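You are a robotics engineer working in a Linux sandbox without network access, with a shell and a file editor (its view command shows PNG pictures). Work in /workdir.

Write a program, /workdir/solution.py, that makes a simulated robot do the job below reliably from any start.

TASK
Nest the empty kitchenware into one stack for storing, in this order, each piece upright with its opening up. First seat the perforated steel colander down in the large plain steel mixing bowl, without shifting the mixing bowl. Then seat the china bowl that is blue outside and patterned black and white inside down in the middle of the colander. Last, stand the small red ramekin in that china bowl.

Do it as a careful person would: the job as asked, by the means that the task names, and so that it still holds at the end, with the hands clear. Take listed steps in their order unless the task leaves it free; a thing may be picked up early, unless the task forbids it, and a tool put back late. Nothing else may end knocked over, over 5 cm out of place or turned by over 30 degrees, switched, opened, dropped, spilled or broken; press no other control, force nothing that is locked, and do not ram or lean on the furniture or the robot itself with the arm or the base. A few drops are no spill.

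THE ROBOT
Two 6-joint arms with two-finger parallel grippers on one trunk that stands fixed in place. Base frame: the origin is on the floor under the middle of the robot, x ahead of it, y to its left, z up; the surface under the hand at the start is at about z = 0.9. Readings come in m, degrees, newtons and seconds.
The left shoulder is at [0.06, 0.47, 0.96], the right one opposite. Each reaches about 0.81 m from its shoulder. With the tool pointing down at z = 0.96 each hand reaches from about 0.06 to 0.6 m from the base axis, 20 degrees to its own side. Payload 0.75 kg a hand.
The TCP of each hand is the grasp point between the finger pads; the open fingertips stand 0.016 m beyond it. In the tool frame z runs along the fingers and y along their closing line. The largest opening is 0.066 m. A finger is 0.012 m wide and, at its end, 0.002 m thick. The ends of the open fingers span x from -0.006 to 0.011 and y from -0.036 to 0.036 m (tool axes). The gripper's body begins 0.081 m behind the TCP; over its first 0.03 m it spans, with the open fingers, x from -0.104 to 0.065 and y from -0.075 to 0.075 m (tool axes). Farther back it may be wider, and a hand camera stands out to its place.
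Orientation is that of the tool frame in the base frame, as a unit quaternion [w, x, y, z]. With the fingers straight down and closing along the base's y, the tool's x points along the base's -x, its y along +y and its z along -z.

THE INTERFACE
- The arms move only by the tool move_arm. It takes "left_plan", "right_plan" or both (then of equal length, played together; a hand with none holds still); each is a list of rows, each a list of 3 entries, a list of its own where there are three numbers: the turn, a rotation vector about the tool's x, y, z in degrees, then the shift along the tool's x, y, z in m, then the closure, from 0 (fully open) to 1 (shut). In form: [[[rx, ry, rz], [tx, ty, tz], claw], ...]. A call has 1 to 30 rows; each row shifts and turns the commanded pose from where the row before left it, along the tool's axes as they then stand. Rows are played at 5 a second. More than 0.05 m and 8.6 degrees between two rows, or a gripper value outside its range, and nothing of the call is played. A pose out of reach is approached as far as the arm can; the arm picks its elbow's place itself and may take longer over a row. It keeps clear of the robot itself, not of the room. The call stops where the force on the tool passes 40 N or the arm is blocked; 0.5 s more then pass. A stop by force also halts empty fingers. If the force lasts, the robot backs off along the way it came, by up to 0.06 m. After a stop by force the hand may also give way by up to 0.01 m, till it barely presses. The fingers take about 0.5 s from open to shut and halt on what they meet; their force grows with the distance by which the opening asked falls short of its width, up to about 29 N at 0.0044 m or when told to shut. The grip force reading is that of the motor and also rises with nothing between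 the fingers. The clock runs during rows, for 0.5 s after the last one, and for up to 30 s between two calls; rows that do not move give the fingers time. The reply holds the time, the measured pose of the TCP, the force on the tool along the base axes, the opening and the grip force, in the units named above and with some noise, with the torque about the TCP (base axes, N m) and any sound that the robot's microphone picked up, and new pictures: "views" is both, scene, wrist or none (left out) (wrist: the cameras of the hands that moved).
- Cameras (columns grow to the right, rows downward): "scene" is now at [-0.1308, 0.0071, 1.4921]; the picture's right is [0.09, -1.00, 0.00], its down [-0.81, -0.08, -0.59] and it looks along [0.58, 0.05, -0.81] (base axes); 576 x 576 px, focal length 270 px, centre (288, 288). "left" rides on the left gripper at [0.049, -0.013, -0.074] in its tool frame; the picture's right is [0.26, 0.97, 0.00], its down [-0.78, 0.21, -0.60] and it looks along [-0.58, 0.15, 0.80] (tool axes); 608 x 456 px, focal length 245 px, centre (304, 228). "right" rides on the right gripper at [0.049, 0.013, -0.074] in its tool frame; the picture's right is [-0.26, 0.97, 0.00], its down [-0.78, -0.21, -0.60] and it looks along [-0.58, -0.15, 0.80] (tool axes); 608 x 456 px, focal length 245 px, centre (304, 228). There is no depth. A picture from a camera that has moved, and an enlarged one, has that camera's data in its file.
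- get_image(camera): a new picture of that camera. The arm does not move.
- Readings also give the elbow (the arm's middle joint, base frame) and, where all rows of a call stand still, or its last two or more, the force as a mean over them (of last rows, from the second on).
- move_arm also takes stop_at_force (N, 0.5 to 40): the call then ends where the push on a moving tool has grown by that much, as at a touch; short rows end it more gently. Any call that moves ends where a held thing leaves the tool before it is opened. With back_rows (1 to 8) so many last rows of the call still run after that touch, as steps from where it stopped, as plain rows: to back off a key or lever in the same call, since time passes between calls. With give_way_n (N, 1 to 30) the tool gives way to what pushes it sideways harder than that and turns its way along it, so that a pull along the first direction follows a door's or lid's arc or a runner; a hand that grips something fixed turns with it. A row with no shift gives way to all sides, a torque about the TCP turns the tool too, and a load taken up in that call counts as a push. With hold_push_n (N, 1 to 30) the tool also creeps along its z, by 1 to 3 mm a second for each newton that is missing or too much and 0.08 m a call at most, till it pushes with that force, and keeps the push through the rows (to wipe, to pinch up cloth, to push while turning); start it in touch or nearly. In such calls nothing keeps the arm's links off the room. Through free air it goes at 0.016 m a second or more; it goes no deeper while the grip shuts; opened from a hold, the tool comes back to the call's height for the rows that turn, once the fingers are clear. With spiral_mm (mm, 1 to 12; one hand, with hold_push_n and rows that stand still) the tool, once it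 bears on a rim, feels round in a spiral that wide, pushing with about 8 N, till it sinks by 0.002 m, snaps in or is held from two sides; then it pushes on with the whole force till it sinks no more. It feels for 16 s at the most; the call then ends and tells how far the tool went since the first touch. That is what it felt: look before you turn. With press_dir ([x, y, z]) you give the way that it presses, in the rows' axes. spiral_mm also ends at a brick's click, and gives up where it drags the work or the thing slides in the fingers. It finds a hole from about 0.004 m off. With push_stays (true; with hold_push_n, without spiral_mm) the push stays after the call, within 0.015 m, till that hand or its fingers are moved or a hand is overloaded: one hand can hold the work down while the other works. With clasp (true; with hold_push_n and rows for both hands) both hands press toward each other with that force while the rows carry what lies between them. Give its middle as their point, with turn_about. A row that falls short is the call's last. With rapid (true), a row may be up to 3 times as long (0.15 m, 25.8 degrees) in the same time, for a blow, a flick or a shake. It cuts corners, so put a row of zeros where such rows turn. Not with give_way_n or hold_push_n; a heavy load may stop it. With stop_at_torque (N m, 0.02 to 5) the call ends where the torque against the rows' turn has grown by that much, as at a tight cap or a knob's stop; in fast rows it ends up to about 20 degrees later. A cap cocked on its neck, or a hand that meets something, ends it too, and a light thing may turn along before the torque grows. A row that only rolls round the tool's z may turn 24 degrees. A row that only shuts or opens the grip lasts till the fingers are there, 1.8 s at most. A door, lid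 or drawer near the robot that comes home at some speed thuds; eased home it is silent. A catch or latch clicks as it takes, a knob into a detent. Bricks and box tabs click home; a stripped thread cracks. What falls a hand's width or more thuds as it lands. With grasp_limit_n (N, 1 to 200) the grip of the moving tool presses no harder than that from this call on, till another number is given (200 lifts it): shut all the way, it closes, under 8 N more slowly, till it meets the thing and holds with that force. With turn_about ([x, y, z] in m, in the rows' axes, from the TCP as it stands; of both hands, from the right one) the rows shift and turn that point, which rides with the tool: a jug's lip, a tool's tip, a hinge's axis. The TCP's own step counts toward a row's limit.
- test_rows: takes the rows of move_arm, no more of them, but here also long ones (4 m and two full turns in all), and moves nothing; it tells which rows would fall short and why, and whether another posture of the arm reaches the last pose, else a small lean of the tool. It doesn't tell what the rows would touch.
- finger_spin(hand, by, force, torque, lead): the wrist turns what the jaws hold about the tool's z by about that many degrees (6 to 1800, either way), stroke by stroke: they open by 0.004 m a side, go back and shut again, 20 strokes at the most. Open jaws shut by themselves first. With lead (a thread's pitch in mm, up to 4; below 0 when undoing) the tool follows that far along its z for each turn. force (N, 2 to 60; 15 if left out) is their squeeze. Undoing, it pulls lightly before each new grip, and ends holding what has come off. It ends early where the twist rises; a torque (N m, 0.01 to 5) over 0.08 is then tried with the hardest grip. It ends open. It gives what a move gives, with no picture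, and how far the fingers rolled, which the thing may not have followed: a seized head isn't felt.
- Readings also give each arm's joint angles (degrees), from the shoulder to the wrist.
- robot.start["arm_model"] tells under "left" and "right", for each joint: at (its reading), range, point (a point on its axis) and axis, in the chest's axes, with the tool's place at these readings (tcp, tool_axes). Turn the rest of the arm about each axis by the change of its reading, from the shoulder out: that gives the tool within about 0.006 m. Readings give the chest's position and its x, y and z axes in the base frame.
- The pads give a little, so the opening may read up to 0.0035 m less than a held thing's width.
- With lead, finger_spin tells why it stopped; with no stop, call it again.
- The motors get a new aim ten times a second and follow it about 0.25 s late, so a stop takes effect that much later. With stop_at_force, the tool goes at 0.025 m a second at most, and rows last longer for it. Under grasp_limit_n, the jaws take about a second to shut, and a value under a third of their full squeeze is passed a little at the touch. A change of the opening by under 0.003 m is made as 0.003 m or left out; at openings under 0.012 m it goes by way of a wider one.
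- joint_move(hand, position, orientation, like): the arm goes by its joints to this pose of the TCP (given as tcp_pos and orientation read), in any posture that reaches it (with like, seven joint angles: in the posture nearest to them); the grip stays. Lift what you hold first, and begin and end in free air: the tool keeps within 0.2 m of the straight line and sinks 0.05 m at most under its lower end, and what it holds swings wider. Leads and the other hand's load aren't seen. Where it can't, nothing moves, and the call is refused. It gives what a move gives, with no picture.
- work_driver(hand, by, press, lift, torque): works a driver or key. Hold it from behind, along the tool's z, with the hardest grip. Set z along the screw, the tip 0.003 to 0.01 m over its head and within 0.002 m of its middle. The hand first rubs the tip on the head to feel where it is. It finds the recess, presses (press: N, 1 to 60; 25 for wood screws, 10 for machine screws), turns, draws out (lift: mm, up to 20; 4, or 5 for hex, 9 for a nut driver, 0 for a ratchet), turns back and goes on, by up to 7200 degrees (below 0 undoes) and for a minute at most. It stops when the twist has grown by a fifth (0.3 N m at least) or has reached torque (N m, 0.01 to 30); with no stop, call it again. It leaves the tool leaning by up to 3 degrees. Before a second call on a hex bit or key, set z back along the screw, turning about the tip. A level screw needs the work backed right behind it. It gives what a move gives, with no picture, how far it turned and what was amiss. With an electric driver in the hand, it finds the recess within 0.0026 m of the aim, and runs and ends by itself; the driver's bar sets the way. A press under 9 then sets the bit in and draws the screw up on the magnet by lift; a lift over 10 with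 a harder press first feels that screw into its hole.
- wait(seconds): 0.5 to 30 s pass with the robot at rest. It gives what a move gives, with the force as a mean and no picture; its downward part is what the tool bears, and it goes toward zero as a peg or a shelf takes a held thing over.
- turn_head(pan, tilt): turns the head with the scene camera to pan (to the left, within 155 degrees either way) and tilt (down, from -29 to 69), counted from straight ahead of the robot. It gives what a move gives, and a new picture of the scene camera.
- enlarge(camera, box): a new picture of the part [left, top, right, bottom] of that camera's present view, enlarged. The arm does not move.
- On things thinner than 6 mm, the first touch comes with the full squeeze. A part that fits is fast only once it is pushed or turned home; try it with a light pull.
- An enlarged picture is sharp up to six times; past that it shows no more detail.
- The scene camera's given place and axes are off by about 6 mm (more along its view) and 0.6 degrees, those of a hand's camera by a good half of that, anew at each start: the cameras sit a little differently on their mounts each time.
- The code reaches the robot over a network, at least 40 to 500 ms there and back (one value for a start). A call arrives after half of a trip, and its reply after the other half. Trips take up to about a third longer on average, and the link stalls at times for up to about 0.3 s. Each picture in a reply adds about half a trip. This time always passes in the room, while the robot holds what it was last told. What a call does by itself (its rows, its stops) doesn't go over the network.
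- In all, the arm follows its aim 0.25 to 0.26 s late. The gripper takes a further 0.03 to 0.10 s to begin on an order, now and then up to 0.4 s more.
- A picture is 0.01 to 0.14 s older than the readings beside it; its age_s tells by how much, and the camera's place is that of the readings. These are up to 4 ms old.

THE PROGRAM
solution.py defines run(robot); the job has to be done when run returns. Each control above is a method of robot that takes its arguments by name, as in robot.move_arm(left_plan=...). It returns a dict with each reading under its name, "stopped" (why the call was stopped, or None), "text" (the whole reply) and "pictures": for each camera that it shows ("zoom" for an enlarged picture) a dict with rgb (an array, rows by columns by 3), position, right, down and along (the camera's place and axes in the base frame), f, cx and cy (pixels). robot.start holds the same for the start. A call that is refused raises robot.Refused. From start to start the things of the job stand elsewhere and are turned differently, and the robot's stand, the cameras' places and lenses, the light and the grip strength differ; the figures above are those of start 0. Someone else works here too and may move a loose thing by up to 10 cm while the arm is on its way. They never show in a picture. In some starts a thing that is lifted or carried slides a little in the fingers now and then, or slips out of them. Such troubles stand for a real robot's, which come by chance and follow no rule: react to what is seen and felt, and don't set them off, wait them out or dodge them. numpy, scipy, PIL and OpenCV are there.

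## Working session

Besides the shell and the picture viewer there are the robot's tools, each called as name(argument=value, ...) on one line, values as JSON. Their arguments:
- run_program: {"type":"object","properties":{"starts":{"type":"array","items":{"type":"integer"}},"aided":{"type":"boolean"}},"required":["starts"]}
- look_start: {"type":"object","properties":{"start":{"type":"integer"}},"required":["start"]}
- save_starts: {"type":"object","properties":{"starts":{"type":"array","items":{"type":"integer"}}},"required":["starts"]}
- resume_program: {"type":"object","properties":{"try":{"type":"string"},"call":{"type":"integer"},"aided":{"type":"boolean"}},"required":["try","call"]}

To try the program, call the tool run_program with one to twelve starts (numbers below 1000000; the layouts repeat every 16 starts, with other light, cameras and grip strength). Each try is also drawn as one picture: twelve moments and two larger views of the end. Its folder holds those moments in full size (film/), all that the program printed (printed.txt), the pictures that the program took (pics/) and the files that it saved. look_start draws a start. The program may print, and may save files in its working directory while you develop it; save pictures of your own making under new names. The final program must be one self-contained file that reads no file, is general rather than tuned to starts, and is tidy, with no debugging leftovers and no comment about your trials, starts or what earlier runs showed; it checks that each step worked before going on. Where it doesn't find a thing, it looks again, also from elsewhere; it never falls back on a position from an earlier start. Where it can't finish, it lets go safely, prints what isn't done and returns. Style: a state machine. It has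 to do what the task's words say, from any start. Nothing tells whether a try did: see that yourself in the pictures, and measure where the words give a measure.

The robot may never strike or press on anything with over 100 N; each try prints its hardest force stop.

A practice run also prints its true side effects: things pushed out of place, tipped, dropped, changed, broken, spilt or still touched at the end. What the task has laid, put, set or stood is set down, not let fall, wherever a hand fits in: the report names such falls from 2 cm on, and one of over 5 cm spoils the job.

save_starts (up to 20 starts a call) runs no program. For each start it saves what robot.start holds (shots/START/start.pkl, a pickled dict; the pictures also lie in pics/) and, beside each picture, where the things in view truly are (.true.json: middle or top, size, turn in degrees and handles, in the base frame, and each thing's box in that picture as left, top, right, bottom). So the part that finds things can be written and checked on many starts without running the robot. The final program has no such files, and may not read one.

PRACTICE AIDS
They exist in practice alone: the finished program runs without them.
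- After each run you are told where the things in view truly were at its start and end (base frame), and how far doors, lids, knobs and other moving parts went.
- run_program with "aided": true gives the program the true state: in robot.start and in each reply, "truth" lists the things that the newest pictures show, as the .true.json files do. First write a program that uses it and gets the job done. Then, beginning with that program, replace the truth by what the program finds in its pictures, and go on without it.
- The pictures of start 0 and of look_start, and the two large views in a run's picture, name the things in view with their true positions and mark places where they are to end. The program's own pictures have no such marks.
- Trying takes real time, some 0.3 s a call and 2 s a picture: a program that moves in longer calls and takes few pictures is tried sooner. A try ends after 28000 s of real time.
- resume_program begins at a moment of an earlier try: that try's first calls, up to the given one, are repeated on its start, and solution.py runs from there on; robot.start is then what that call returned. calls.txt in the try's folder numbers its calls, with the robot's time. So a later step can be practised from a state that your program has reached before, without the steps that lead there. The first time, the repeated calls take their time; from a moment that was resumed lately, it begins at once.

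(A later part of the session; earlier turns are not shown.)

run_program(starts=[12,13,14,15,304,305,306,307,308,310], aided=true)

```text
start 12: the program ran to its end; ended at 82 s after 35 calls; force stops 10, the hardest at 40 N; side effects: mixing bowl tipped; colander tipped; mixing bowl was pushed out of place; colander is still touched; picture: runs/039_start12/film.png
truly, at the start (base frame, m): colander middle [0.46, 0.28, 0.962], turned -90.0 degrees; steel mixing bowl middle [0.45, 0.0, 0.962], turned -90.0 degrees; serving bowl middle [0.448, -0.295, 0.937], turned -179.0 degrees; ramekin middle [0.696, -0.283, 0.923], turned 78.0 degrees; hot plate knob middle [0.62, 0.487, 0.942], turned to -90.0 degrees (shut -90.0, open 90.0); tea towel middle [0.415, 0.811, 0.903], its own corners [[0.315, 0.684, 0.901], [0.321, 0.684, 0.903], [0.32, 0.692, 0.904], [0.317, 0.695, 0.907]], 26% lying open
truly, at the end (base frame, m): colander middle [0.397, 0.325, 0.988], turned -103.0 degrees; steel mixing bowl middle [0.46, 0.077, 0.983], turned -69.0 degrees; serving bowl middle [0.448, -0.295, 0.937], turned -179.0 degrees; ramekin middle [0.696, -0.283, 0.923], turned 78.0 degrees; saucepan middle [0.714, 0.598, 1.032], turned 142.0 degrees; left table drawer middle [0.499, 0.59, 0.765], slid to 0.0 (shut 0.0, open 0.34)
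truly, parts that move: hot plate knob turns from -90 (shut) to 90 (open) degrees: -90 at the start, -90 to -90 on the way, -90 at the end; left table drawer slides from 0 (shut) to 340 (open) mm: 0 at the start, 0 to 0 on the way, 0 at the end; blender speed dial turns from -60 (shut) to 60 (open) degrees: -60 at the start, -60 to -60 on the way, -60 at the end; blender pulse button slides from 0 (shut) to 3 (open) mm: -0 at the start, -0 to -0 on the way, -0 at the end; middle table drawer slides from 0 (shut) to 340 (open) mm: 0 at the start, 0 to 0 on the way, 0 at the end
 readings are from after the stop); the commanded pose is now the measured one
colander: a move ended early: stopped in row 9 (left hand): the force on the tool passed its limit at 40 N (the readings are from after the stop); the commanded pose is now the measured one
colander: a move ended early: stopped in row 9 (left hand): the force on the tool passed its limit at 40 N (the readings are from after the stop); the commanded pose is now the measured one
colander: a move ended early: stopped in row 9 (left hand): the force on the tool passed its limit at 40 N (the readings are from after the stop); the commanded pose is now the measured one
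colander: a move ended early: stopped in row 9 (left hand): the force on the tool passed its limit at 40 N (the readings are from after the stop); the commanded pose is now the measured one
Not done: nesting the colander, the china bowl, the ramekin.

start 13: the program ran to its end; ended at 197 s after 120 calls; force stops 0; side effects: none; picture: runs/039_start13/film.png
truly, at the start (base frame, m): colander middle [0.41, 0.28, 0.962], turned -90.0 degrees; steel mixing bowl middle [0.4, 0.0, 0.962], turned -90.0 degrees; serving bowl middle [0.379, -0.328, 0.937], turned 103.0 degrees; ramekin middle [0.568, -0.256, 0.923], turned -26.0 degrees; pork rind middle [0.555, -0.475, 0.946], turned -72.0 degrees; pork rind middle [0.581, -0.476, 0.957], turned -104.0 degrees; hot plate knob middle [0.57, 0.487, 0.942], turned to -90.0 degrees (shut -90.0, open 90.0); pork rind middle [0.581, -0.485, 0.939], turned -68.0 degrees; pork rind middle [0.586, -0.43, 0.934], turned -150.0 degrees; pork rind middle [0.587, -0.517, 0.931], turned -36.0 degrees; pork rind middle [0.6, -0.529, 0.95], turned -49.0 degrees; pork rind middle [0.604, -0.441, 0.945], turned -147.0 degrees; pork rind middle [0.608, -0.417, 0.948], turned -142.0 degrees; pork rind middle [0.604, -0.464, 0.933], turned -166.0 degrees; pork rind middle [0.621, -0.493, 0.958], turned 22.0 degrees; pork rind middle [0.614, -0.508, 0.941], turned -25.0 degrees
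truly, at the end (base frame, m): colander middle [0.397, 0.004, 0.974], turned -84.0 degrees; steel mixing bowl middle [0.397, 0.004, 0.962], turned -104.0 degrees; serving bowl middle [0.379, -0.328, 0.937], turned 103.0 degrees; ramekin middle [0.568, -0.256, 0.923], turned -26.0 degrees; hot plate knob middle [0.57, 0.487, 0.942], turned to -90.0 degrees (shut -90.0, open 90.0); tea towel middle [0.365, 0.811, 0.903], its own corners [[0.265, 0.684, 0.901], [0.271, 0.684, 0.903], [0.27, 0.692, 0.904], [0.267, 0.695, 0.907]], 26% lying open; left table drawer middle [0.449, 0.59, 0.765], slid to 0.0 (shut 0.0, open 0.34); saucepan middle [0.664, 0.598, 1.032], turned 142.0 degrees
truly, parts that move: hot plate knob turns from -90 (shut) to 90 (open) degrees: -90 at the start, -90 to -90 on the way, -90 at the end; left table drawer slides from 0 (shut) to 340 (open) mm: 0 at the start, 0 to 0 on the way, 0 at the end; blender speed dial turns from -60 (shut) to 60 (open) degrees: -60 at the start, -60 to -60 on the way, -60 at the end; blender pulse button slides from 0 (shut) to 3 (open) mm: -0 at the start, -0 to -0 on the way, -0 at the end; middle table drawer slides from 0 (shut) to 340 (open) mm: 0 at the start, 0 to 0 on the way, 0 at the end
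LOST 0.13 began 0.151 stopped 0.002 bowl was [391.9   2.5] ('mix', [0.394, 0.02, 0.968], 8) ('col', [0.373, 0.066, 1.039], 40)
colander: lost on purpose
colander: a move ended early: stopped in row 10 (left hand): the held thing left the tool; the commanded pose is now the measured one
The stack is not where it was.
colander: it had to be lifted off the stack
colander: a move ended early: stopped in row 13 (left hand): the held thing left the tool; the commanded pose is now the measured one
Not done: nesting the china bowl, the ramekin.

start 14: the program ran to its end; ended at 47 s after 29 calls; force stops 0; side effects: none; picture: runs/039_start14/film.png
truly, at the start (base frame, m): colander middle [0.51, 0.28, 0.962], turned -90.0 degrees; steel mixing bowl middle [0.5, 0.0, 0.962], turned -90.0 degrees; serving bowl middle [0.444, -0.284, 0.937], turned 2.0 degrees; ramekin middle [0.647, -0.232, 0.923], turned -31.0 degrees; hot plate knob middle [0.67, 0.487, 0.942], turned to -90.0 degrees (shut -90.0, open 90.0); pork rind middle [0.681, -0.476, 0.957], turned -104.0 degrees; pork rind middle [0.681, -0.485, 0.939], turned -68.0 degrees
truly, at the end (base frame, m): colander middle [0.488, 0.0, 0.974], turned -74.0 degrees; steel mixing bowl middle [0.488, 0.0, 0.962], turned -111.0 degrees; serving bowl middle [0.444, -0.284, 0.937], turned 2.0 degrees; ramekin middle [0.647, -0.232, 0.923], turned -31.0 degrees; hot plate knob middle [0.67, 0.487, 0.942], turned to -90.0 degrees (shut -90.0, open 90.0); pork rind middle [0.681, -0.476, 0.957], turned -104.0 degrees; pork rind middle [0.681, -0.485, 0.939], turned -68.0 degrees
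truly, parts that move: hot plate knob turns from -90 (shut) to 90 (open) degrees: -90 at the start, -90 to -90 on the way, -90 at the end; left table drawer slides from 0 (shut) to 340 (open) mm: 0 at the start, 0 to 0 on the way, 0 at the end; blender speed dial turns from -60 (shut) to 60 (open) degrees: -60 at the start, -60 to -60 on the way, -60 at the end; blender pulse button slides from 0 (shut) to 3 (open) mm: -0 at the start, -0 to -0 on the way, -0 at the end; middle table drawer slides from 0 (shut) to 340 (open) mm: 0 at the start, 0 to 0 on the way, 0 at the end
LOST 0.121 began 0.148 stopped 0.011 bowl was [497.2  -1.5] ('mix', [0.488, 0.0, 0.962], 0) ('col', [0.488, 0.0, 0.974], 3)
colander: lost on purpose
Not done: nesting the china bowl, the ramekin.

start 15: the program ran to its end; ended at 169 s after 118 calls; force stops 0; side effects: none; picture: runs/039_start15/film.png
truly, at the start (base frame, m): colander middle [0.41, 0.23, 0.962], turned -90.0 degrees; steel mixing bowl middle [0.4, -0.05, 0.962], turned -90.0 degrees; serving bowl middle [0.298, -0.351, 0.937], turned -89.0 degrees; ramekin middle [0.528, -0.313, 0.923], turned 131.0 degrees; hot plate knob middle [0.57, 0.437, 0.942], turned to -90.0 degrees (shut -90.0, open 90.0); tea towel middle [0.365, 0.761, 0.903], its own corners [[0.265, 0.634, 0.901], [0.271, 0.634, 0.903], [0.27, 0.642, 0.904], [0.267, 0.645, 0.907]], 26% lying open; left table drawer middle [0.449, 0.54, 0.765], slid to 0.0 (shut 0.0, open 0.34); saucepan middle [0.664, 0.548, 1.032], turned 142.0 degrees; blender lid middle [0.695, -0.049, 1.248], turned 89.0 degrees; clear filler cap middle [0.695, -0.048, 1.245], turned 89.0 degrees; blender jar middle [0.695, -0.061, 1.138], turned 89.0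 degrees
truly, at the end (base frame, m): colander middle [0.385, -0.063, 0.974], turned -110.0 degrees; steel mixing bowl middle [0.385, -0.063, 0.962], turned -107.0 degrees; serving bowl middle [0.298, -0.351, 0.937], turned -89.0 degrees; ramekin middle [0.528, -0.313, 0.923], turned 131.0 degrees; hot plate knob middle [0.57, 0.437, 0.942], turned to -90.0 degrees (shut -90.0, open 90.0); tea towel middle [0.365, 0.761, 0.903], its own corners [[0.265, 0.634, 0.901], [0.271, 0.634, 0.903], [0.27, 0.642, 0.904], [0.267, 0.645, 0.907]], 26% lying open; left table drawer middle [0.449, 0.54, 0.765], slid to 0.0 (shut 0.0, open 0.34); saucepan middle [0.664, 0.548, 1.032], turned 142.0 degrees
truly, parts that move: hot plate knob turns from -90 (shut) to 90 (open) degrees: -90 at the start, -90 to -90 on the way, -90 at the end; left table drawer slides from 0 (shut) to 340 (open) mm: 0 at the start, 0 to 0 on the way, 0 at the end; blender speed dial turns from -60 (shut) to 60 (open) degrees: -60 at the start, -60 to -60 on the way, -60 at the end; blender pulse button slides from 0 (shut) to 3 (open) mm: -0 at the start, -0 to -0 on the way, -0 at the end; middle table drawer slides from 0 (shut) to 340 (open) mm: 0 at the start, 0 to 0 on the way, 0 at the end
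LOST 0.152 began 0.177 stopped 0.024 bowl was [394.5 -52. ] ('mix', [0.394, -0.004, 0.983], 47) ('col', [0.406, 0.077, 1.006], 6)
colander: lost on purpose
The stack is not where it was.
colander: it had to be lifted off the stack
colander: it is not where it was
Not done: nesting the china bowl, the ramekin.

start 304: the program ran to its end; ended at 145 s after 97 calls; force stops 0; side effects: none; picture: runs/039_start304/film.png
truly, at the start (base frame, m): colander middle [0.41, 0.33, 0.962], turned -90.0 degrees; steel mixing bowl middle [0.4, 0.05, 0.962], turned -90.0 degrees; serving bowl middle [0.4, -0.253, 0.937], turned 10.0 degrees; ramekin middle [0.607, -0.244, 0.923], turned -14.0 degrees; pork rind middle [0.555, -0.425, 0.946], turned -72.0 degrees; pork rind middle [0.581, -0.426, 0.957], turned -104.0 degrees; hot plate knob middle [0.57, 0.537, 0.942], turned to -90.0 degrees (shut -90.0, open 90.0); pork rind middle [0.567, -0.41, 0.932], turned -95.0 degrees; pork rind middle [0.581, -0.435, 0.939], turned -68.0 degrees; pork rind middle [0.6, -0.479, 0.95], turned -49.0 degrees; pork rind middle [0.587, -0.467, 0.931], turned -36.0 degrees; pork rind middle [0.586, -0.38, 0.934], turned -150.0 degrees; pork rind middle [0.621, -0.443, 0.958], turned 22.0 degrees; pork rind middle [0.604, -0.391, 0.945], turned -147.0 degrees; pork rind middle [0.614, -0.458, 0.941], turned -25.0 degrees; pork rind middle [0.604, -0.414, 0.933], turned -166.0 degrees
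truly, at the end (base frame, m): colander middle [0.4, 0.047, 0.974], turned 13.0 degrees; steel mixing bowl middle [0.4, 0.048, 0.962], turned -88.0 degrees; serving bowl middle [0.4, -0.253, 0.937], turned 10.0 degrees; ramekin middle [0.607, -0.244, 0.923], turned -14.0 degrees; hot plate knob middle [0.57, 0.537, 0.942], turned to -90.0 degrees (shut -90.0, open 90.0); left table drawer middle [0.449, 0.64, 0.765], slid to 0.0 (shut 0.0, open 0.34)
truly, parts that move: hot plate knob turns from -90 (shut) to 90 (open) degrees: -90 at the start, -90 to -90 on the way, -90 at the end; left table drawer slides from 0 (shut) to 340 (open) mm: 0 at the start, 0 to 0 on the way, 0 at the end; blender speed dial turns from -60 (shut) to 60 (open) degrees: -60 at the start, -60 to -60 on the way, -60 at the end; middle table drawer slides from 0 (shut) to 340 (open) mm: 0 at the start, 0 to 0 on the way, 0 at the end; blender pulse button slides from 0 (shut) to 3 (open) mm: -0 at the start, -0 to -0 on the way, -0 at the end; right table drawer slides from 0 (shut) to 340 (open) mm: 0 at the start, 0 to 0 on the way, 0 at the end
LOST 0.143 began 0.171 stopped 0.0 bowl was [402.5  52.5] ('mix', [0.391, 0.099, 0.983], 40) ('col', [0.381, 0.175, 1.014], 14)
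colander: lost on purpose
The stack is not where it was.
colander: it had to be lifted off the stack
Not done: nesting the china bowl, the ramekin.

start 305: the program ran to its end; ended at 63 s after 33 calls; force stops 0; side effects: none; picture: runs/039_start305/film.png
truly, at the start (base frame, m): colander middle [0.41, 0.23, 0.962], turned -90.0 degrees; steel mixing bowl middle [0.33, -0.093, 0.962], turned -89.0 degrees; serving bowl middle [0.335, -0.44, 0.937], turned 129.0 degrees; ramekin middle [0.558, -0.306, 0.923], turned -91.0 degrees; hot plate knob middle [0.57, 0.437, 0.942], turned to -90.0 degrees (shut -90.0, open 90.0); tea towel middle [0.365, 0.761, 0.903], its own corners [[0.265, 0.634, 0.901], [0.271, 0.634, 0.903], [0.27, 0.642, 0.904], [0.267, 0.645, 0.907]], 26% lying open; left table drawer middle [0.449, 0.54, 0.765], slid to 0.0 (shut 0.0, open 0.34); pork rind middle [0.555, -0.525, 0.946], turned -73.0 degrees; saucepan middle [0.664, 0.548, 1.032], turned 142.0 degrees; pork rind middle [0.608, -0.467, 0.948], turned -142.0 degrees; pork rind middle [0.581, -0.526, 0.957], turned -104.0 degrees
truly, at the end (base frame, m): colander middle [0.328, -0.093, 0.974], turned -107.0 degrees; steel mixing bowl middle [0.327, -0.093, 0.962], turned -98.0 degrees; serving bowl middle [0.335, -0.44, 0.937], turned 129.0 degrees; ramekin middle [0.558, -0.306, 0.923], turned -91.0 degrees; pork rind middle [0.555, -0.525, 0.946], turned -73.0 degrees; hot plate knob middle [0.57, 0.437, 0.942], turned to -90.0 degrees (shut -90.0, open 90.0); pork rind middle [0.581, -0.526, 0.957], turned -104.0 degrees; pork rind middle [0.581, -0.535, 0.939], turned -68.0 degrees; pork rind middle [0.586, -0.48, 0.934], turned -150.0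 degrees; pork rind middle [0.604, -0.492, 0.945], turned -147.0 degrees; pork rind middle [0.608, -0.467, 0.948], turned -142.0 degrees; pork rind middle [0.587, -0.567, 0.931], turned -36.0 degrees; pork rind middle [0.6, -0.579, 0.95], turned -49.0 degrees; pork rind middle [0.604, -0.515, 0.933], turned -166.0 degrees; tea towel middle [0.365, 0.761, 0.903], its own corners [[0.265, 0.634, 0.901], [0.271, 0.634, 0.903], [0.27, 0.642, 0.904], [0.267, 0.645, 0.907]], 26% lying open; pork rind middle [0.621, -0.543, 0.958], turned 22.0 degrees
truly, parts that move: hot plate knob turns from -90 (shut) to 90 (open) degrees: -90 at the start, -90 to -90 on the way, -90 at the end; left table drawer slides from 0 (shut) to 340 (open) mm: 0 at the start, 0 to 0 on the way, 0 at the end; blender speed dial turns from -60 (shut) to 60 (open) degrees: -60 at the start, -60 to -60 on the way, -60 at the end; blender pulse button slides from 0 (shut) to 3 (open) mm: -0 at the start, -0 to -0 on the way, -0 at the end; middle table drawer slides from 0 (shut) to 340 (open) mm: 0 at the start, 0 to 0 on the way, 0 at the end
LOST 0.133 began 0.146 stopped 0.011 bowl was [ 334.5 -101.2] ('mix', [0.338, -0.109, 0.964], 2) ('col', [0.336, -0.07, 1.047], 27)
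colander: lost on purpose
colander: a move ended early: stopped in row 8 (left hand): the held thing left the tool; the commanded pose is now the measured one
Not done: nesting the china bowl, the ramekin.

start 306: the program ran to its end; ended at 319 s after 244 calls; force stops 0; side effects: colander tipped; mixing bowl was pushed out of place; colander is still touched; picture: runs/039_start306/film.png
truly, at the start (base frame, m): colander middle [0.46, 0.33, 0.962], turned -90.0 degrees; steel mixing bowl middle [0.45, 0.05, 0.962], turned -90.0 degrees; serving bowl middle [0.371, -0.272, 0.937], turned -124.0 degrees; ramekin middle [0.709, -0.175, 0.923], turned -62.0 degrees; pork rind middle [0.605, -0.425, 0.946], turned -72.0 degrees; pork rind middle [0.631, -0.426, 0.957], turned -104.0 degrees; hot plate knob middle [0.62, 0.537, 0.942], turned to -90.0 degrees (shut -90.0, open 90.0); pork rind middle [0.631, -0.435, 0.939], turned -68.0 degrees; pork rind middle [0.65, -0.479, 0.95], turned -49.0 degrees; pork rind middle [0.636, -0.38, 0.934], turned -150.0 degrees; pork rind middle [0.654, -0.391, 0.945], turned -147.0 degrees; pork rind middle [0.671, -0.443, 0.958], turned 22.0 degrees; pork rind middle [0.664, -0.458, 0.941], turned -25.0 degrees; pork rind middle [0.654, -0.414, 0.933], turned -166.0 degrees; pork rind middle [0.658, -0.367, 0.948], turned -142.0 degrees; pork rind middle [0.669, -0.43, 0.941], turned 174.0 degrees
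truly, at the end (base frame, m): colander middle [0.191, 0.142, 0.905], turned -49.0 degrees; steel mixing bowl middle [0.504, 0.103, 0.962], turned -18.0 degrees; serving bowl middle [0.371, -0.272, 0.937], turned -124.0 degrees; ramekin middle [0.709, -0.175, 0.923], turned -62.0 degrees; pork rind middle [0.605, -0.425, 0.946], turned -72.0 degrees; hot plate knob middle [0.62, 0.537, 0.942], turned to -90.0 degrees (shut -90.0, open 90.0); pork rind middle [0.631, -0.426, 0.957], turned -104.0 degrees; pork rind middle [0.631, -0.435, 0.939], turned -68.0 degrees; pork rind middle [0.65, -0.479, 0.95], turned -49.0 degrees; pork rind middle [0.636, -0.38, 0.934], turned -150.0 degrees; pork rind middle [0.654, -0.391, 0.945], turned -147.0 degrees; pork rind middle [0.671, -0.443, 0.958], turned 22.0 degrees; pork rind middle [0.664, -0.458, 0.941], turned -25.0 degrees; pork rind middle [0.654, -0.414, 0.933], turned -166.0 degrees; pork rind middle [0.658, -0.367, 0.948], turned -142.0 degrees; pork rind middle [0.669, -0.43, 0.941], turned 174.0 degrees
truly, parts that move: hot plate knob turns from -90 (shut) to 90 (open) degrees: -90 at the start, -90 to -90 on the way, -90 at the end; left table drawer slides from 0 (shut) to 340 (open) mm: 0 at the start, 0 to 0 on the way, 0 at the end; blender speed dial turns from -60 (shut) to 60 (open) degrees: -60 at the start, -60 to -60 on the way, -60 at the end; blender pulse button slides from 0 (shut) to 3 (open) mm: -0 at the start, -0 to -0 on the way, -0 at the end; middle table drawer slides from 0 (shut) to 340 (open) mm: 0 at the start, 0 to 0 on the way, 0 at the end; right table drawer slides from 0 (shut) to 340 (open) mm: 0 at the start, 0 to 0 on the way, 0 at the end
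LOST 0.149 began 0.176 stopped 0.005 bowl was [454.3  47.9] ('mix', [0.504, 0.103, 0.962], 0) ('col', [0.191, 0.144, 0.905], 45)
colander: lost on purpose
The stack is not where it was.
colander: no hand reaches it
colander: the colander is not to be seen
colander: the colander is not to be seen
colander: the colander is not to be seen
colander: no hand reaches it
Not done: nesting the colander, the china bowl, the ramekin.

start 307: the program ran to its end; ended at 147 s after 106 calls; force stops 0; side effects: none; picture: runs/039_start307/film.png
truly, at the start (base frame, m): colander middle [0.41, 0.23, 0.962], turned -90.0 degrees; steel mixing bowl middle [0.39, -0.089, 0.962], turned -87.0 degrees; serving bowl middle [0.337, -0.354, 0.937], turned 8.0 degrees; ramekin middle [0.607, -0.339, 0.923], turned -39.0 degrees; hot plate knob middle [0.57, 0.437, 0.942], turned to -90.0 degrees (shut -90.0, open 90.0); tea towel middle [0.365, 0.761, 0.903], its own corners [[0.265, 0.634, 0.901], [0.271, 0.634, 0.903], [0.27, 0.642, 0.904], [0.267, 0.645, 0.907]], 26% lying open; left table drawer middle [0.449, 0.54, 0.765], slid to 0.0 (shut 0.0, open 0.34); saucepan middle [0.664, 0.548, 1.032], turned 142.0 degrees
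truly, at the end (base frame, m): colander middle [0.39, -0.098, 0.974], turned -79.0 degrees; steel mixing bowl middle [0.39, -0.098, 0.962], turned -87.0 degrees; serving bowl middle [0.337, -0.354, 0.937], turned 8.0 degrees; ramekin middle [0.607, -0.339, 0.923], turned -39.0 degrees; hot plate knob middle [0.57, 0.437, 0.942], turned to -90.0 degrees (shut -90.0, open 90.0); tea towel middle [0.365, 0.761, 0.903], its own corners [[0.265, 0.634, 0.901], [0.271, 0.634, 0.903], [0.27, 0.642, 0.904], [0.267, 0.645, 0.907]], 26% lying open; left table drawer middle [0.449, 0.54, 0.765], slid to 0.0 (shut 0.0, open 0.34); saucepan middle [0.664, 0.548, 1.032], turned 142.0 degrees
truly, parts that move: hot plate knob turns from -90 (shut) to 90 (open) degrees: -90 at the start, -90 to -90 on the way, -90 at the end; left table drawer slides from 0 (shut) to 340 (open) mm: 0 at the start, 0 to 0 on the way, 0 at the end; blender speed dial turns from -60 (shut) to 60 (open) degrees: -60 at the start, -60 to -60 on the way, -60 at the end; blender pulse button slides from 0 (shut) to 3 (open) mm: -0 at the start, -0 to -0 on the way, -0 at the end; middle table drawer slides from 0 (shut) to 340 (open) mm: 0 at the start, 0 to 0 on the way, 0 at the end
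LOST 0.123 began 0.143 stopped 0.027 bowl was [387.4 -88.9] ('mix', [0.394, -0.031, 0.983], 47) ('col', [0.406, 0.049, 1.004], 9)
colander: lost on purpose
The stack is not where it was.
colander: it had to be lifted off the stack
Not done: nesting the china bowl, the ramekin.

start 308: the program ran to its end; ended at 165 s after 138 calls; force stops 0; side effects: mixing bowl tipped; mixing bowl was pushed out of place; picture: runs/039_start308/film.png
truly, at the start (base frame, m): colander middle [0.424, 0.349, 0.962], turned 7.0 degrees; steel mixing bowl middle [0.37, 0.062, 0.962], turned 178.0 degrees; serving bowl middle [0.34, -0.226, 0.937], turned 39.0 degrees; ramekin middle [0.579, -0.126, 0.923], turned 40.0 degrees; pork rind middle [0.581, -0.376, 0.957], turned -104.0 degrees; pork rind middle [0.6, -0.429, 0.95], turned -49.0 degrees; pork rind middle [0.581, -0.385, 0.939], turned -68.0 degrees; hot plate knob middle [0.57, 0.587, 0.942], turned to -90.0 degrees (shut -90.0, open 90.0); pork rind middle [0.587, -0.417, 0.931], turned -36.0 degrees; pork rind middle [0.614, -0.408, 0.941], turned -25.0 degrees; pork rind middle [0.621, -0.393, 0.958], turned 22.0 degrees; pork rind middle [0.604, -0.341, 0.945], turned -147.0 degrees; pork rind middle [0.619, -0.38, 0.941], turned 174.0 degrees; pork rind middle [0.634, -0.428, 0.949], turned -23.0 degrees; large glass bowl middle [0.615, -0.375, 0.938], turned -90.0 degrees; pork rind middle [0.608, -0.317, 0.948], turned -142.0 degrees
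truly, at the end (base frame, m): colander middle [0.378, 0.182, 0.996], turned 1.0 degrees; steel mixing bowl middle [0.378, 0.127, 0.983], turned 174.0 degrees; serving bowl middle [0.34, -0.226, 0.937], turned 39.0 degrees; ramekin middle [0.579, -0.126, 0.923], turned 40.0 degrees; pork rind middle [0.581, -0.376, 0.957], turned -104.0 degrees; hot plate knob middle [0.57, 0.587, 0.942], turned to -90.0 degrees (shut -90.0, open 90.0); pork rind middle [0.6, -0.429, 0.95], turned -49.0 degrees; pork rind middle [0.581, -0.385, 0.939], turned -68.0 degrees; pork rind middle [0.587, -0.417, 0.931], turned -36.0 degrees; pork rind middle [0.614, -0.408, 0.941], turned -25.0 degrees; pork rind middle [0.621, -0.393, 0.958], turned 22.0 degrees; pork rind middle [0.604, -0.364, 0.933], turned -166.0 degrees; pork rind middle [0.604, -0.341, 0.945], turned -147.0 degrees; pork rind middle [0.619, -0.38, 0.941], turned 174.0 degrees; pork rind middle [0.634, -0.428, 0.949], turned -23.0 degrees; large glass bowl middle [0.615, -0.375, 0.938], turned -90.0 degrees
truly, parts that move: hot plate knob turns from -90 (shut) to 90 (open) degrees: -90 at the start, -90 to -90 on the way, -90 at the end; left table drawer slides from 0 (shut) to 340 (open) mm: 0 at the start, 0 to 0 on the way, 0 at the end; blender speed dial turns from -60 (shut) to 60 (open) degrees: -60 at the start, -60 to -60 on the way, -60 at the end; middle table drawer slides from 0 (shut) to 340 (open) mm: 0 at the start, 0 to 0 on the way, 0 at the end; blender pulse button slides from 0 (shut) to 3 (open) mm: -0 at the start, -0 to -0 on the way, -0 at the end
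colander: it is not where it was
colander: it is not where it was
colander: it is not where it was
LOST 0.132 began 0.164 stopped 0.017 bowl was [374.   61.1] ('mix', [0.376, 0.126, 0.983], 47) ('col', [0.376, 0.182, 0.996], 6)
colander: lost on purpose
The stack is not where it was.
colander: it is not where it was
The stack is not where it was.
colander: it is not where it was
Not done: nesting the colander, the china bowl, the ramekin.

start 310: the program ran to its end; ended at 173 s after 118 calls; force stops 0; side effects: mixing bowl was pushed out of place; picture: runs/039_start310/film.png
truly, at the start (base frame, m): colander middle [0.41, 0.18, 0.962], turned -90.0 degrees; steel mixing bowl middle [0.4, -0.1, 0.962], turned -90.0 degrees; serving bowl middle [0.368, -0.43, 0.937], turned 78.0 degrees; ramekin middle [0.668, -0.308, 0.923], turned -177.0 degrees; hot plate knob middle [0.57, 0.387, 0.942], turned to -90.0 degrees (shut -90.0, open 90.0); tea towel middle [0.365, 0.711, 0.903], its own corners [[0.265, 0.584, 0.901], [0.271, 0.584, 0.903], [0.27, 0.592, 0.904], [0.267, 0.595, 0.907]], 26% lying open; left table drawer middle [0.449, 0.49, 0.765], slid to 0.0 (shut 0.0, open 0.34); saucepan middle [0.664, 0.498, 1.032], turned 142.0 degrees
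truly, at the end (base frame, m): colander middle [0.414, -0.177, 0.974], turned -56.0 degrees; steel mixing bowl middle [0.414, -0.177, 0.962], turned -98.0 degrees; serving bowl middle [0.368, -0.43, 0.937], turned 78.0 degrees; ramekin middle [0.668, -0.308, 0.923], turned -177.0 degrees; pork rind middle [0.555, -0.575, 0.946], turned -72.0 degrees; pork rind middle [0.581, -0.576, 0.957], turned -104.0 degrees; pork rind middle [0.608, -0.517, 0.948], turned -142.0 degrees; pork rind middle [0.581, -0.585, 0.939], turned -68.0 degrees; pork rind middle [0.604, -0.541, 0.945], turned -147.0 degrees; pork rind middle [0.604, -0.564, 0.933], turned -166.0 degrees; pork rind middle [0.587, -0.617, 0.931], turned -36.0 degrees; pork rind middle [0.621, -0.593, 0.958], turned 22.0 degrees; pork rind middle [0.6, -0.629, 0.95], turned -49.0 degrees; large glass bowl middle [0.615, -0.575, 0.938], turned -90.0 degrees; pork rind middle [0.619, -0.58, 0.941], turned 174.0 degrees; pork rind middle [0.614, -0.608, 0.941], turned -25.0 degrees
truly, parts that move: hot plate knob turns from -90 (shut) to 90 (open) degrees: -90 at the start, -90 to -90 on the way, -90 at the end; left table drawer slides from 0 (shut) to 340 (open) mm: 0 at the start, 0 to 0 on the way, 0 at the end; blender speed dial turns from -60 (shut) to 60 (open) degrees: -60 at the start, -60 to -60 on the way, -60 at the end; blender pulse button slides from 0 (shut) to 3 (open) mm: -0 at the start, -0 to -0 on the way, -0 at the end; middle table drawer slides from 0 (shut) to 340 (open) mm: 0 at the start, 0 to 0 on the way, 0 at the end
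LOST 0.16 began 0.173 stopped 0.016 bowl was [397.7 -93.3] ('mix', [0.413, -0.123, 0.983], 41) ('col', [0.423, 0.098, 0.962], 0)
colander: lost on purpose
The stack is not where it was.
colander: it had to be lifted off the stack
The stack is not where it was.
Not done: nesting the china bowl, the ramekin.
```

```bash
cd /workdir; ls dev; ls runs | tail -20; cat dev/mk.sh; wc -l dev/p*.py; tail -60 runs/039_start12/dev.txt
```

```text
core.py
dev_tail.py
dev_tail_plain.py
e1.py
e2.py
e3.py
e_r2.py
ed.py
exp_auto.py
exp_margin.py
exp_pry.py
exp_replay.py
exp_resume.py
exp_rim.py
exp_slip.py
exp_topple.py
fv.py
kin.py
lib0.py
mk.sh
mkr.sh
mont.py
old1
old2
old3
old4
old5
old6
old7
p1_base.py
p2_vision.py
p3_arm.py
p4_plan.py
p5_job.py
rel.py
sh.py
shifts.py
slips.py
solution_v1.py
solution_v2.py
summ.py
t1.py
t10.py
t11.py
t12.py
t13.py
t14.py
t15.py
t16.py
t17.py
t18.py
t19.py
t2.py
t20.py
t21.py
t22.py
t23.py
t24.py
t25.py
t3.py
t30.py
t31.py
t32.py
t33.py
t4.py
t40.py
t41.py
t42.py
t43.py
t44.py
t45.py
t46.py
t47.py
t48.py
t5.py
t50.py
t51.py
t51b.py
t52.py
t53.py
t54.py
t6.py
t7.py
t8.py
t8b.py
t9.py
tools.py
029_start9
030_start5
031_start5
032_start5
033_start6
034_start7
035_start8
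036_start9
037_start4
038_start7
039_start12
039_start13
039_start14
039_start15
039_start304
039_start305
039_start306
039_start307
039_start308
039_start310
#!/bin/sh
cd /workdir/dev
cat p1_base.py p2_vision.py p3_arm.py p4_plan.py p5_job.py > core.py
if [ "$1" = final ]; then cp core.py ../solution.py; else cat core.py dev_tail.py > ../solution.py; fi
python3 -m py_compile ../solution.py
  201 dev/p1_base.py
  246 dev/p2_vision.py
  187 dev/p3_arm.py
  169 dev/p4_plan.py
  601 dev/p5_job.py
 1404 total
== grasp colander t=28.2
   #16 l t=30.4 p=[ 394.5  367.3 1005.2] lag=[0.4 2.4 2.9] F=10 gap=3.6 over=-194 
== lift colander t=30.4
   #17 l t=34.5 p=[ 394.3  367.6 1173.9] lag=[-1.2  1.9 -3.2] F=22 gap=3.9 over=-71 
   #18 fit col l s=0.71 move=[ 3.3 -0.1  2.8] axis=[-0.9 -0.3] err=[-3.  -9.5 -4. ] true=[ 464.  285. 1127.] tilt 2
== carry colander t=34.5
      plan_seating side 0 tip 6 foot [ 0.   0.  17.7] now [  5.7 278.8 136.1] grip [r 113 d 27 [13. -1.]] read [r 113 d 29 [13. -1.]]
   #19 l t=37.7 p=[ 408.   248.8 1170.3] lag=[-1.5  1.3 -5.9] F=25 gap=3.9 over=-33 
   #20 l t=41.2 p=[ 379.    90.1 1163.4] lag=[-0.1  1.  -1.8] F=20 gap=9.1 over=-17 stopped in row 12 (left hand): the held thing left the tool; the commanded pose is now the measured one
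   #21 l t=43.3 p=[ 379.5   89.8 1163.3] lag=[ 0.5 -0.3 -0.1] F=14 gap=29.6 over=-18 
   #22 l t=46.7 p=[ 378.6   90.2 1163.5] lag=[-0.4  0.1  0.1] F=6 gap=9.1 over=-18 
   #23 l t=48.7 p=[ 378.6   90.3 1163.8] lag=[-0.4  0.2  0.4] F=6 gap=8.3 over=-18 
LOST 0.137 began 0.162 stopped 0.011 bowl was [456.3  -3. ] ('mix', [0.454, 0.003, 0.963], 1) ('col', [0.437, 0.04, 1.05], 31)
colander: lost on purpose
== recover colander t=48.7
== put_back colander t=48.7
   #25 l t=54.5 p=[ 400.5  366.1 1168.3] lag=[ 5.   0.4 -8.8] F=21 gap=1.8 over=-71 
   #26 l t=57.8 p=[ 392.9  369.  1126.2] lag=[-2.6  3.3 76.4] F=18 gap=1.8 over=-158 stopped in row 12 (left hand): the force on the tool passed its limit at 40 N (the readings are from after the stop); the commanded pose is now the measured one
colander: a move ended early: stopped in row 12 (left hand): the force on the tool passed its limit at 40 N (the readings are from after the stop); the commanded pose is now the measured one
== recover colander t=57.8
== put_back colander t=57.8
   #27 l t=60.5 p=[ 396.4  368.1 1126.4] lag=[ 0.9  2.4 76.6] F=15 gap=2.1 over=-158 stopped in row 9 (left hand): the force on the tool passed its limit at 40 N (the readings are from after the stop); the commanded pose is now the measured one
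colander: a move ended early: stopped in row 9 (left hand): the force on the tool passed its limit at 40 N (the readings are from after the stop); the commanded pose is now the measured one
== recover colander t=60.5
== put_back colander t=60.5
   #28 l t=63.1 p=[ 395.7  368.5 1126.3] lag=[ 0.2  2.8 76.5] F=16 gap=2.1 over=-158 stopped in row 9 (left hand): the force on the tool passed its limit at 40 N (the readings are from after the stop); the commanded pose is now the measured one
colander: a move ended early: stopped in row 9 (left hand): the force on the tool passed its limit at 40 N (the readings are from after the stop); the commanded pose is now the measured one
== recover colander t=63.1
== put_back colander t=63.1
   #29 l t=65.8 p=[ 397.   368.3 1126.3] lag=[ 1.5  2.6 76.5] F=15 gap=2.1 over=-158 stopped in row 9 (left hand): the force on the tool passed its limit at 40 N (the readings are from after the stop); the commanded pose is now the measured one
colander: a move ended early: stopped in row 9 (left hand): the force on the tool passed its limit at 40 N (the readings are from after the stop); the commanded pose is now the measured one
== recover colander t=65.8
== put_back colander t=65.8
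   #30 l t=68.5 p=[ 396.5  368.3 1126.2] lag=[ 1.   2.6 76.4] F=17 gap=2.1 over=-158 stopped in row 9 (left hand): the force on the tool passed its limit at 40 N (the readings are from after the stop); the commanded pose is now the measured one
colander: a move ended early: stopped in row 9 (left hand): the force on the tool passed its limit at 40 N (the readings are from after the stop); the commanded pose is now the measured one
== recover colander t=68.5
== put_back colander t=68.5
   #31 l t=71.1 p=[ 398.6  368.3 1125.9] lag=[ 3.1  2.6 76.1] F=13 gap=2.1 over=-158 stopped in row 9 (left hand): the force on the tool passed its limit at 40 N (the readings are from after the stop); the commanded pose is now the measured one
colander: a move ended early: stopped in row 9 (left hand): the force on the tool passed its limit at 40 N (the readings are from after the stop); the commanded pose is now the measured one
== recover colander t=71.1
== put_back colander t=71.1
   #32 l t=73.8 p=[ 396.1  368.1 1126.1] lag=[ 0.6  2.4 76.3] F=16 gap=1.8 over=-158 stopped in row 9 (left hand): the force on the tool passed its limit at 40 N (the readings are from after the stop); the commanded pose is now the measured one
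colander: a move ended early: stopped in row 9 (left hand): the force on the tool passed its limit at 40 N (the readings are from after the stop); the commanded pose is now the measured one
== recover colander t=73.8
== put_back colander t=73.8
   #33 l t=76.5 p=[ 395.8  367.6 1126.2] lag=[ 0.3  1.9 76.4] F=16 gap=2.1 over=-158 stopped in row 9 (left hand): the force on the tool passed its limit at 40 N (the readings are from after the stop); the commanded pose is now the measured one
colander: a move ended early: stopped in row 9 (left hand): the force on the tool passed its limit at 40 N (the readings are from after the stop); the commanded pose is now the measured one
== recover colander t=76.5
== put_back colander t=76.5
   #34 l t=79.1 p=[ 397.5  368.6 1126.1] lag=[ 2.   2.9 76.3] F=16 gap=1.8 over=-158 stopped in row 9 (left hand): the force on the tool passed its limit at 40 N (the readings are from after the stop); the commanded pose is now the measured one
colander: a move ended early: stopped in row 9 (left hand): the force on the tool passed its limit at 40 N (the readings are from after the stop); the commanded pose is now the measured one
== recover colander t=79.1
== put_back colander t=79.1
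   #35 l t=81.8 p=[ 397.1  367.9 1126. ] lag=[ 1.6  2.2 76.2] F=16 gap=1.8 over=-158 stopped in row 9 (left hand): the force on the tool passed its limit at 40 N (the readings are from after the stop); the commanded pose is now the measured one
colander: a move ended early: stopped in row 9 (left hand): the force on the tool passed its limit at 40 N (the readings are from after the stop); the commanded pose is now the measured one
Not done: nesting the colander, the china bowl, the ramekin.
 END mixing bowl [0.454, 0.003, 0.963] tilt 1 [0.898, 1.028]
 END colander [0.437, 0.04, 1.05] tilt 31 [0.908, 1.192]
 END china bowl [0.448, -0.295, 0.937] tilt 0 [0.9, 0.975]
 END ramekin [0.696, -0.283, 0.923] tilt 0 [0.9, 0.946]
```

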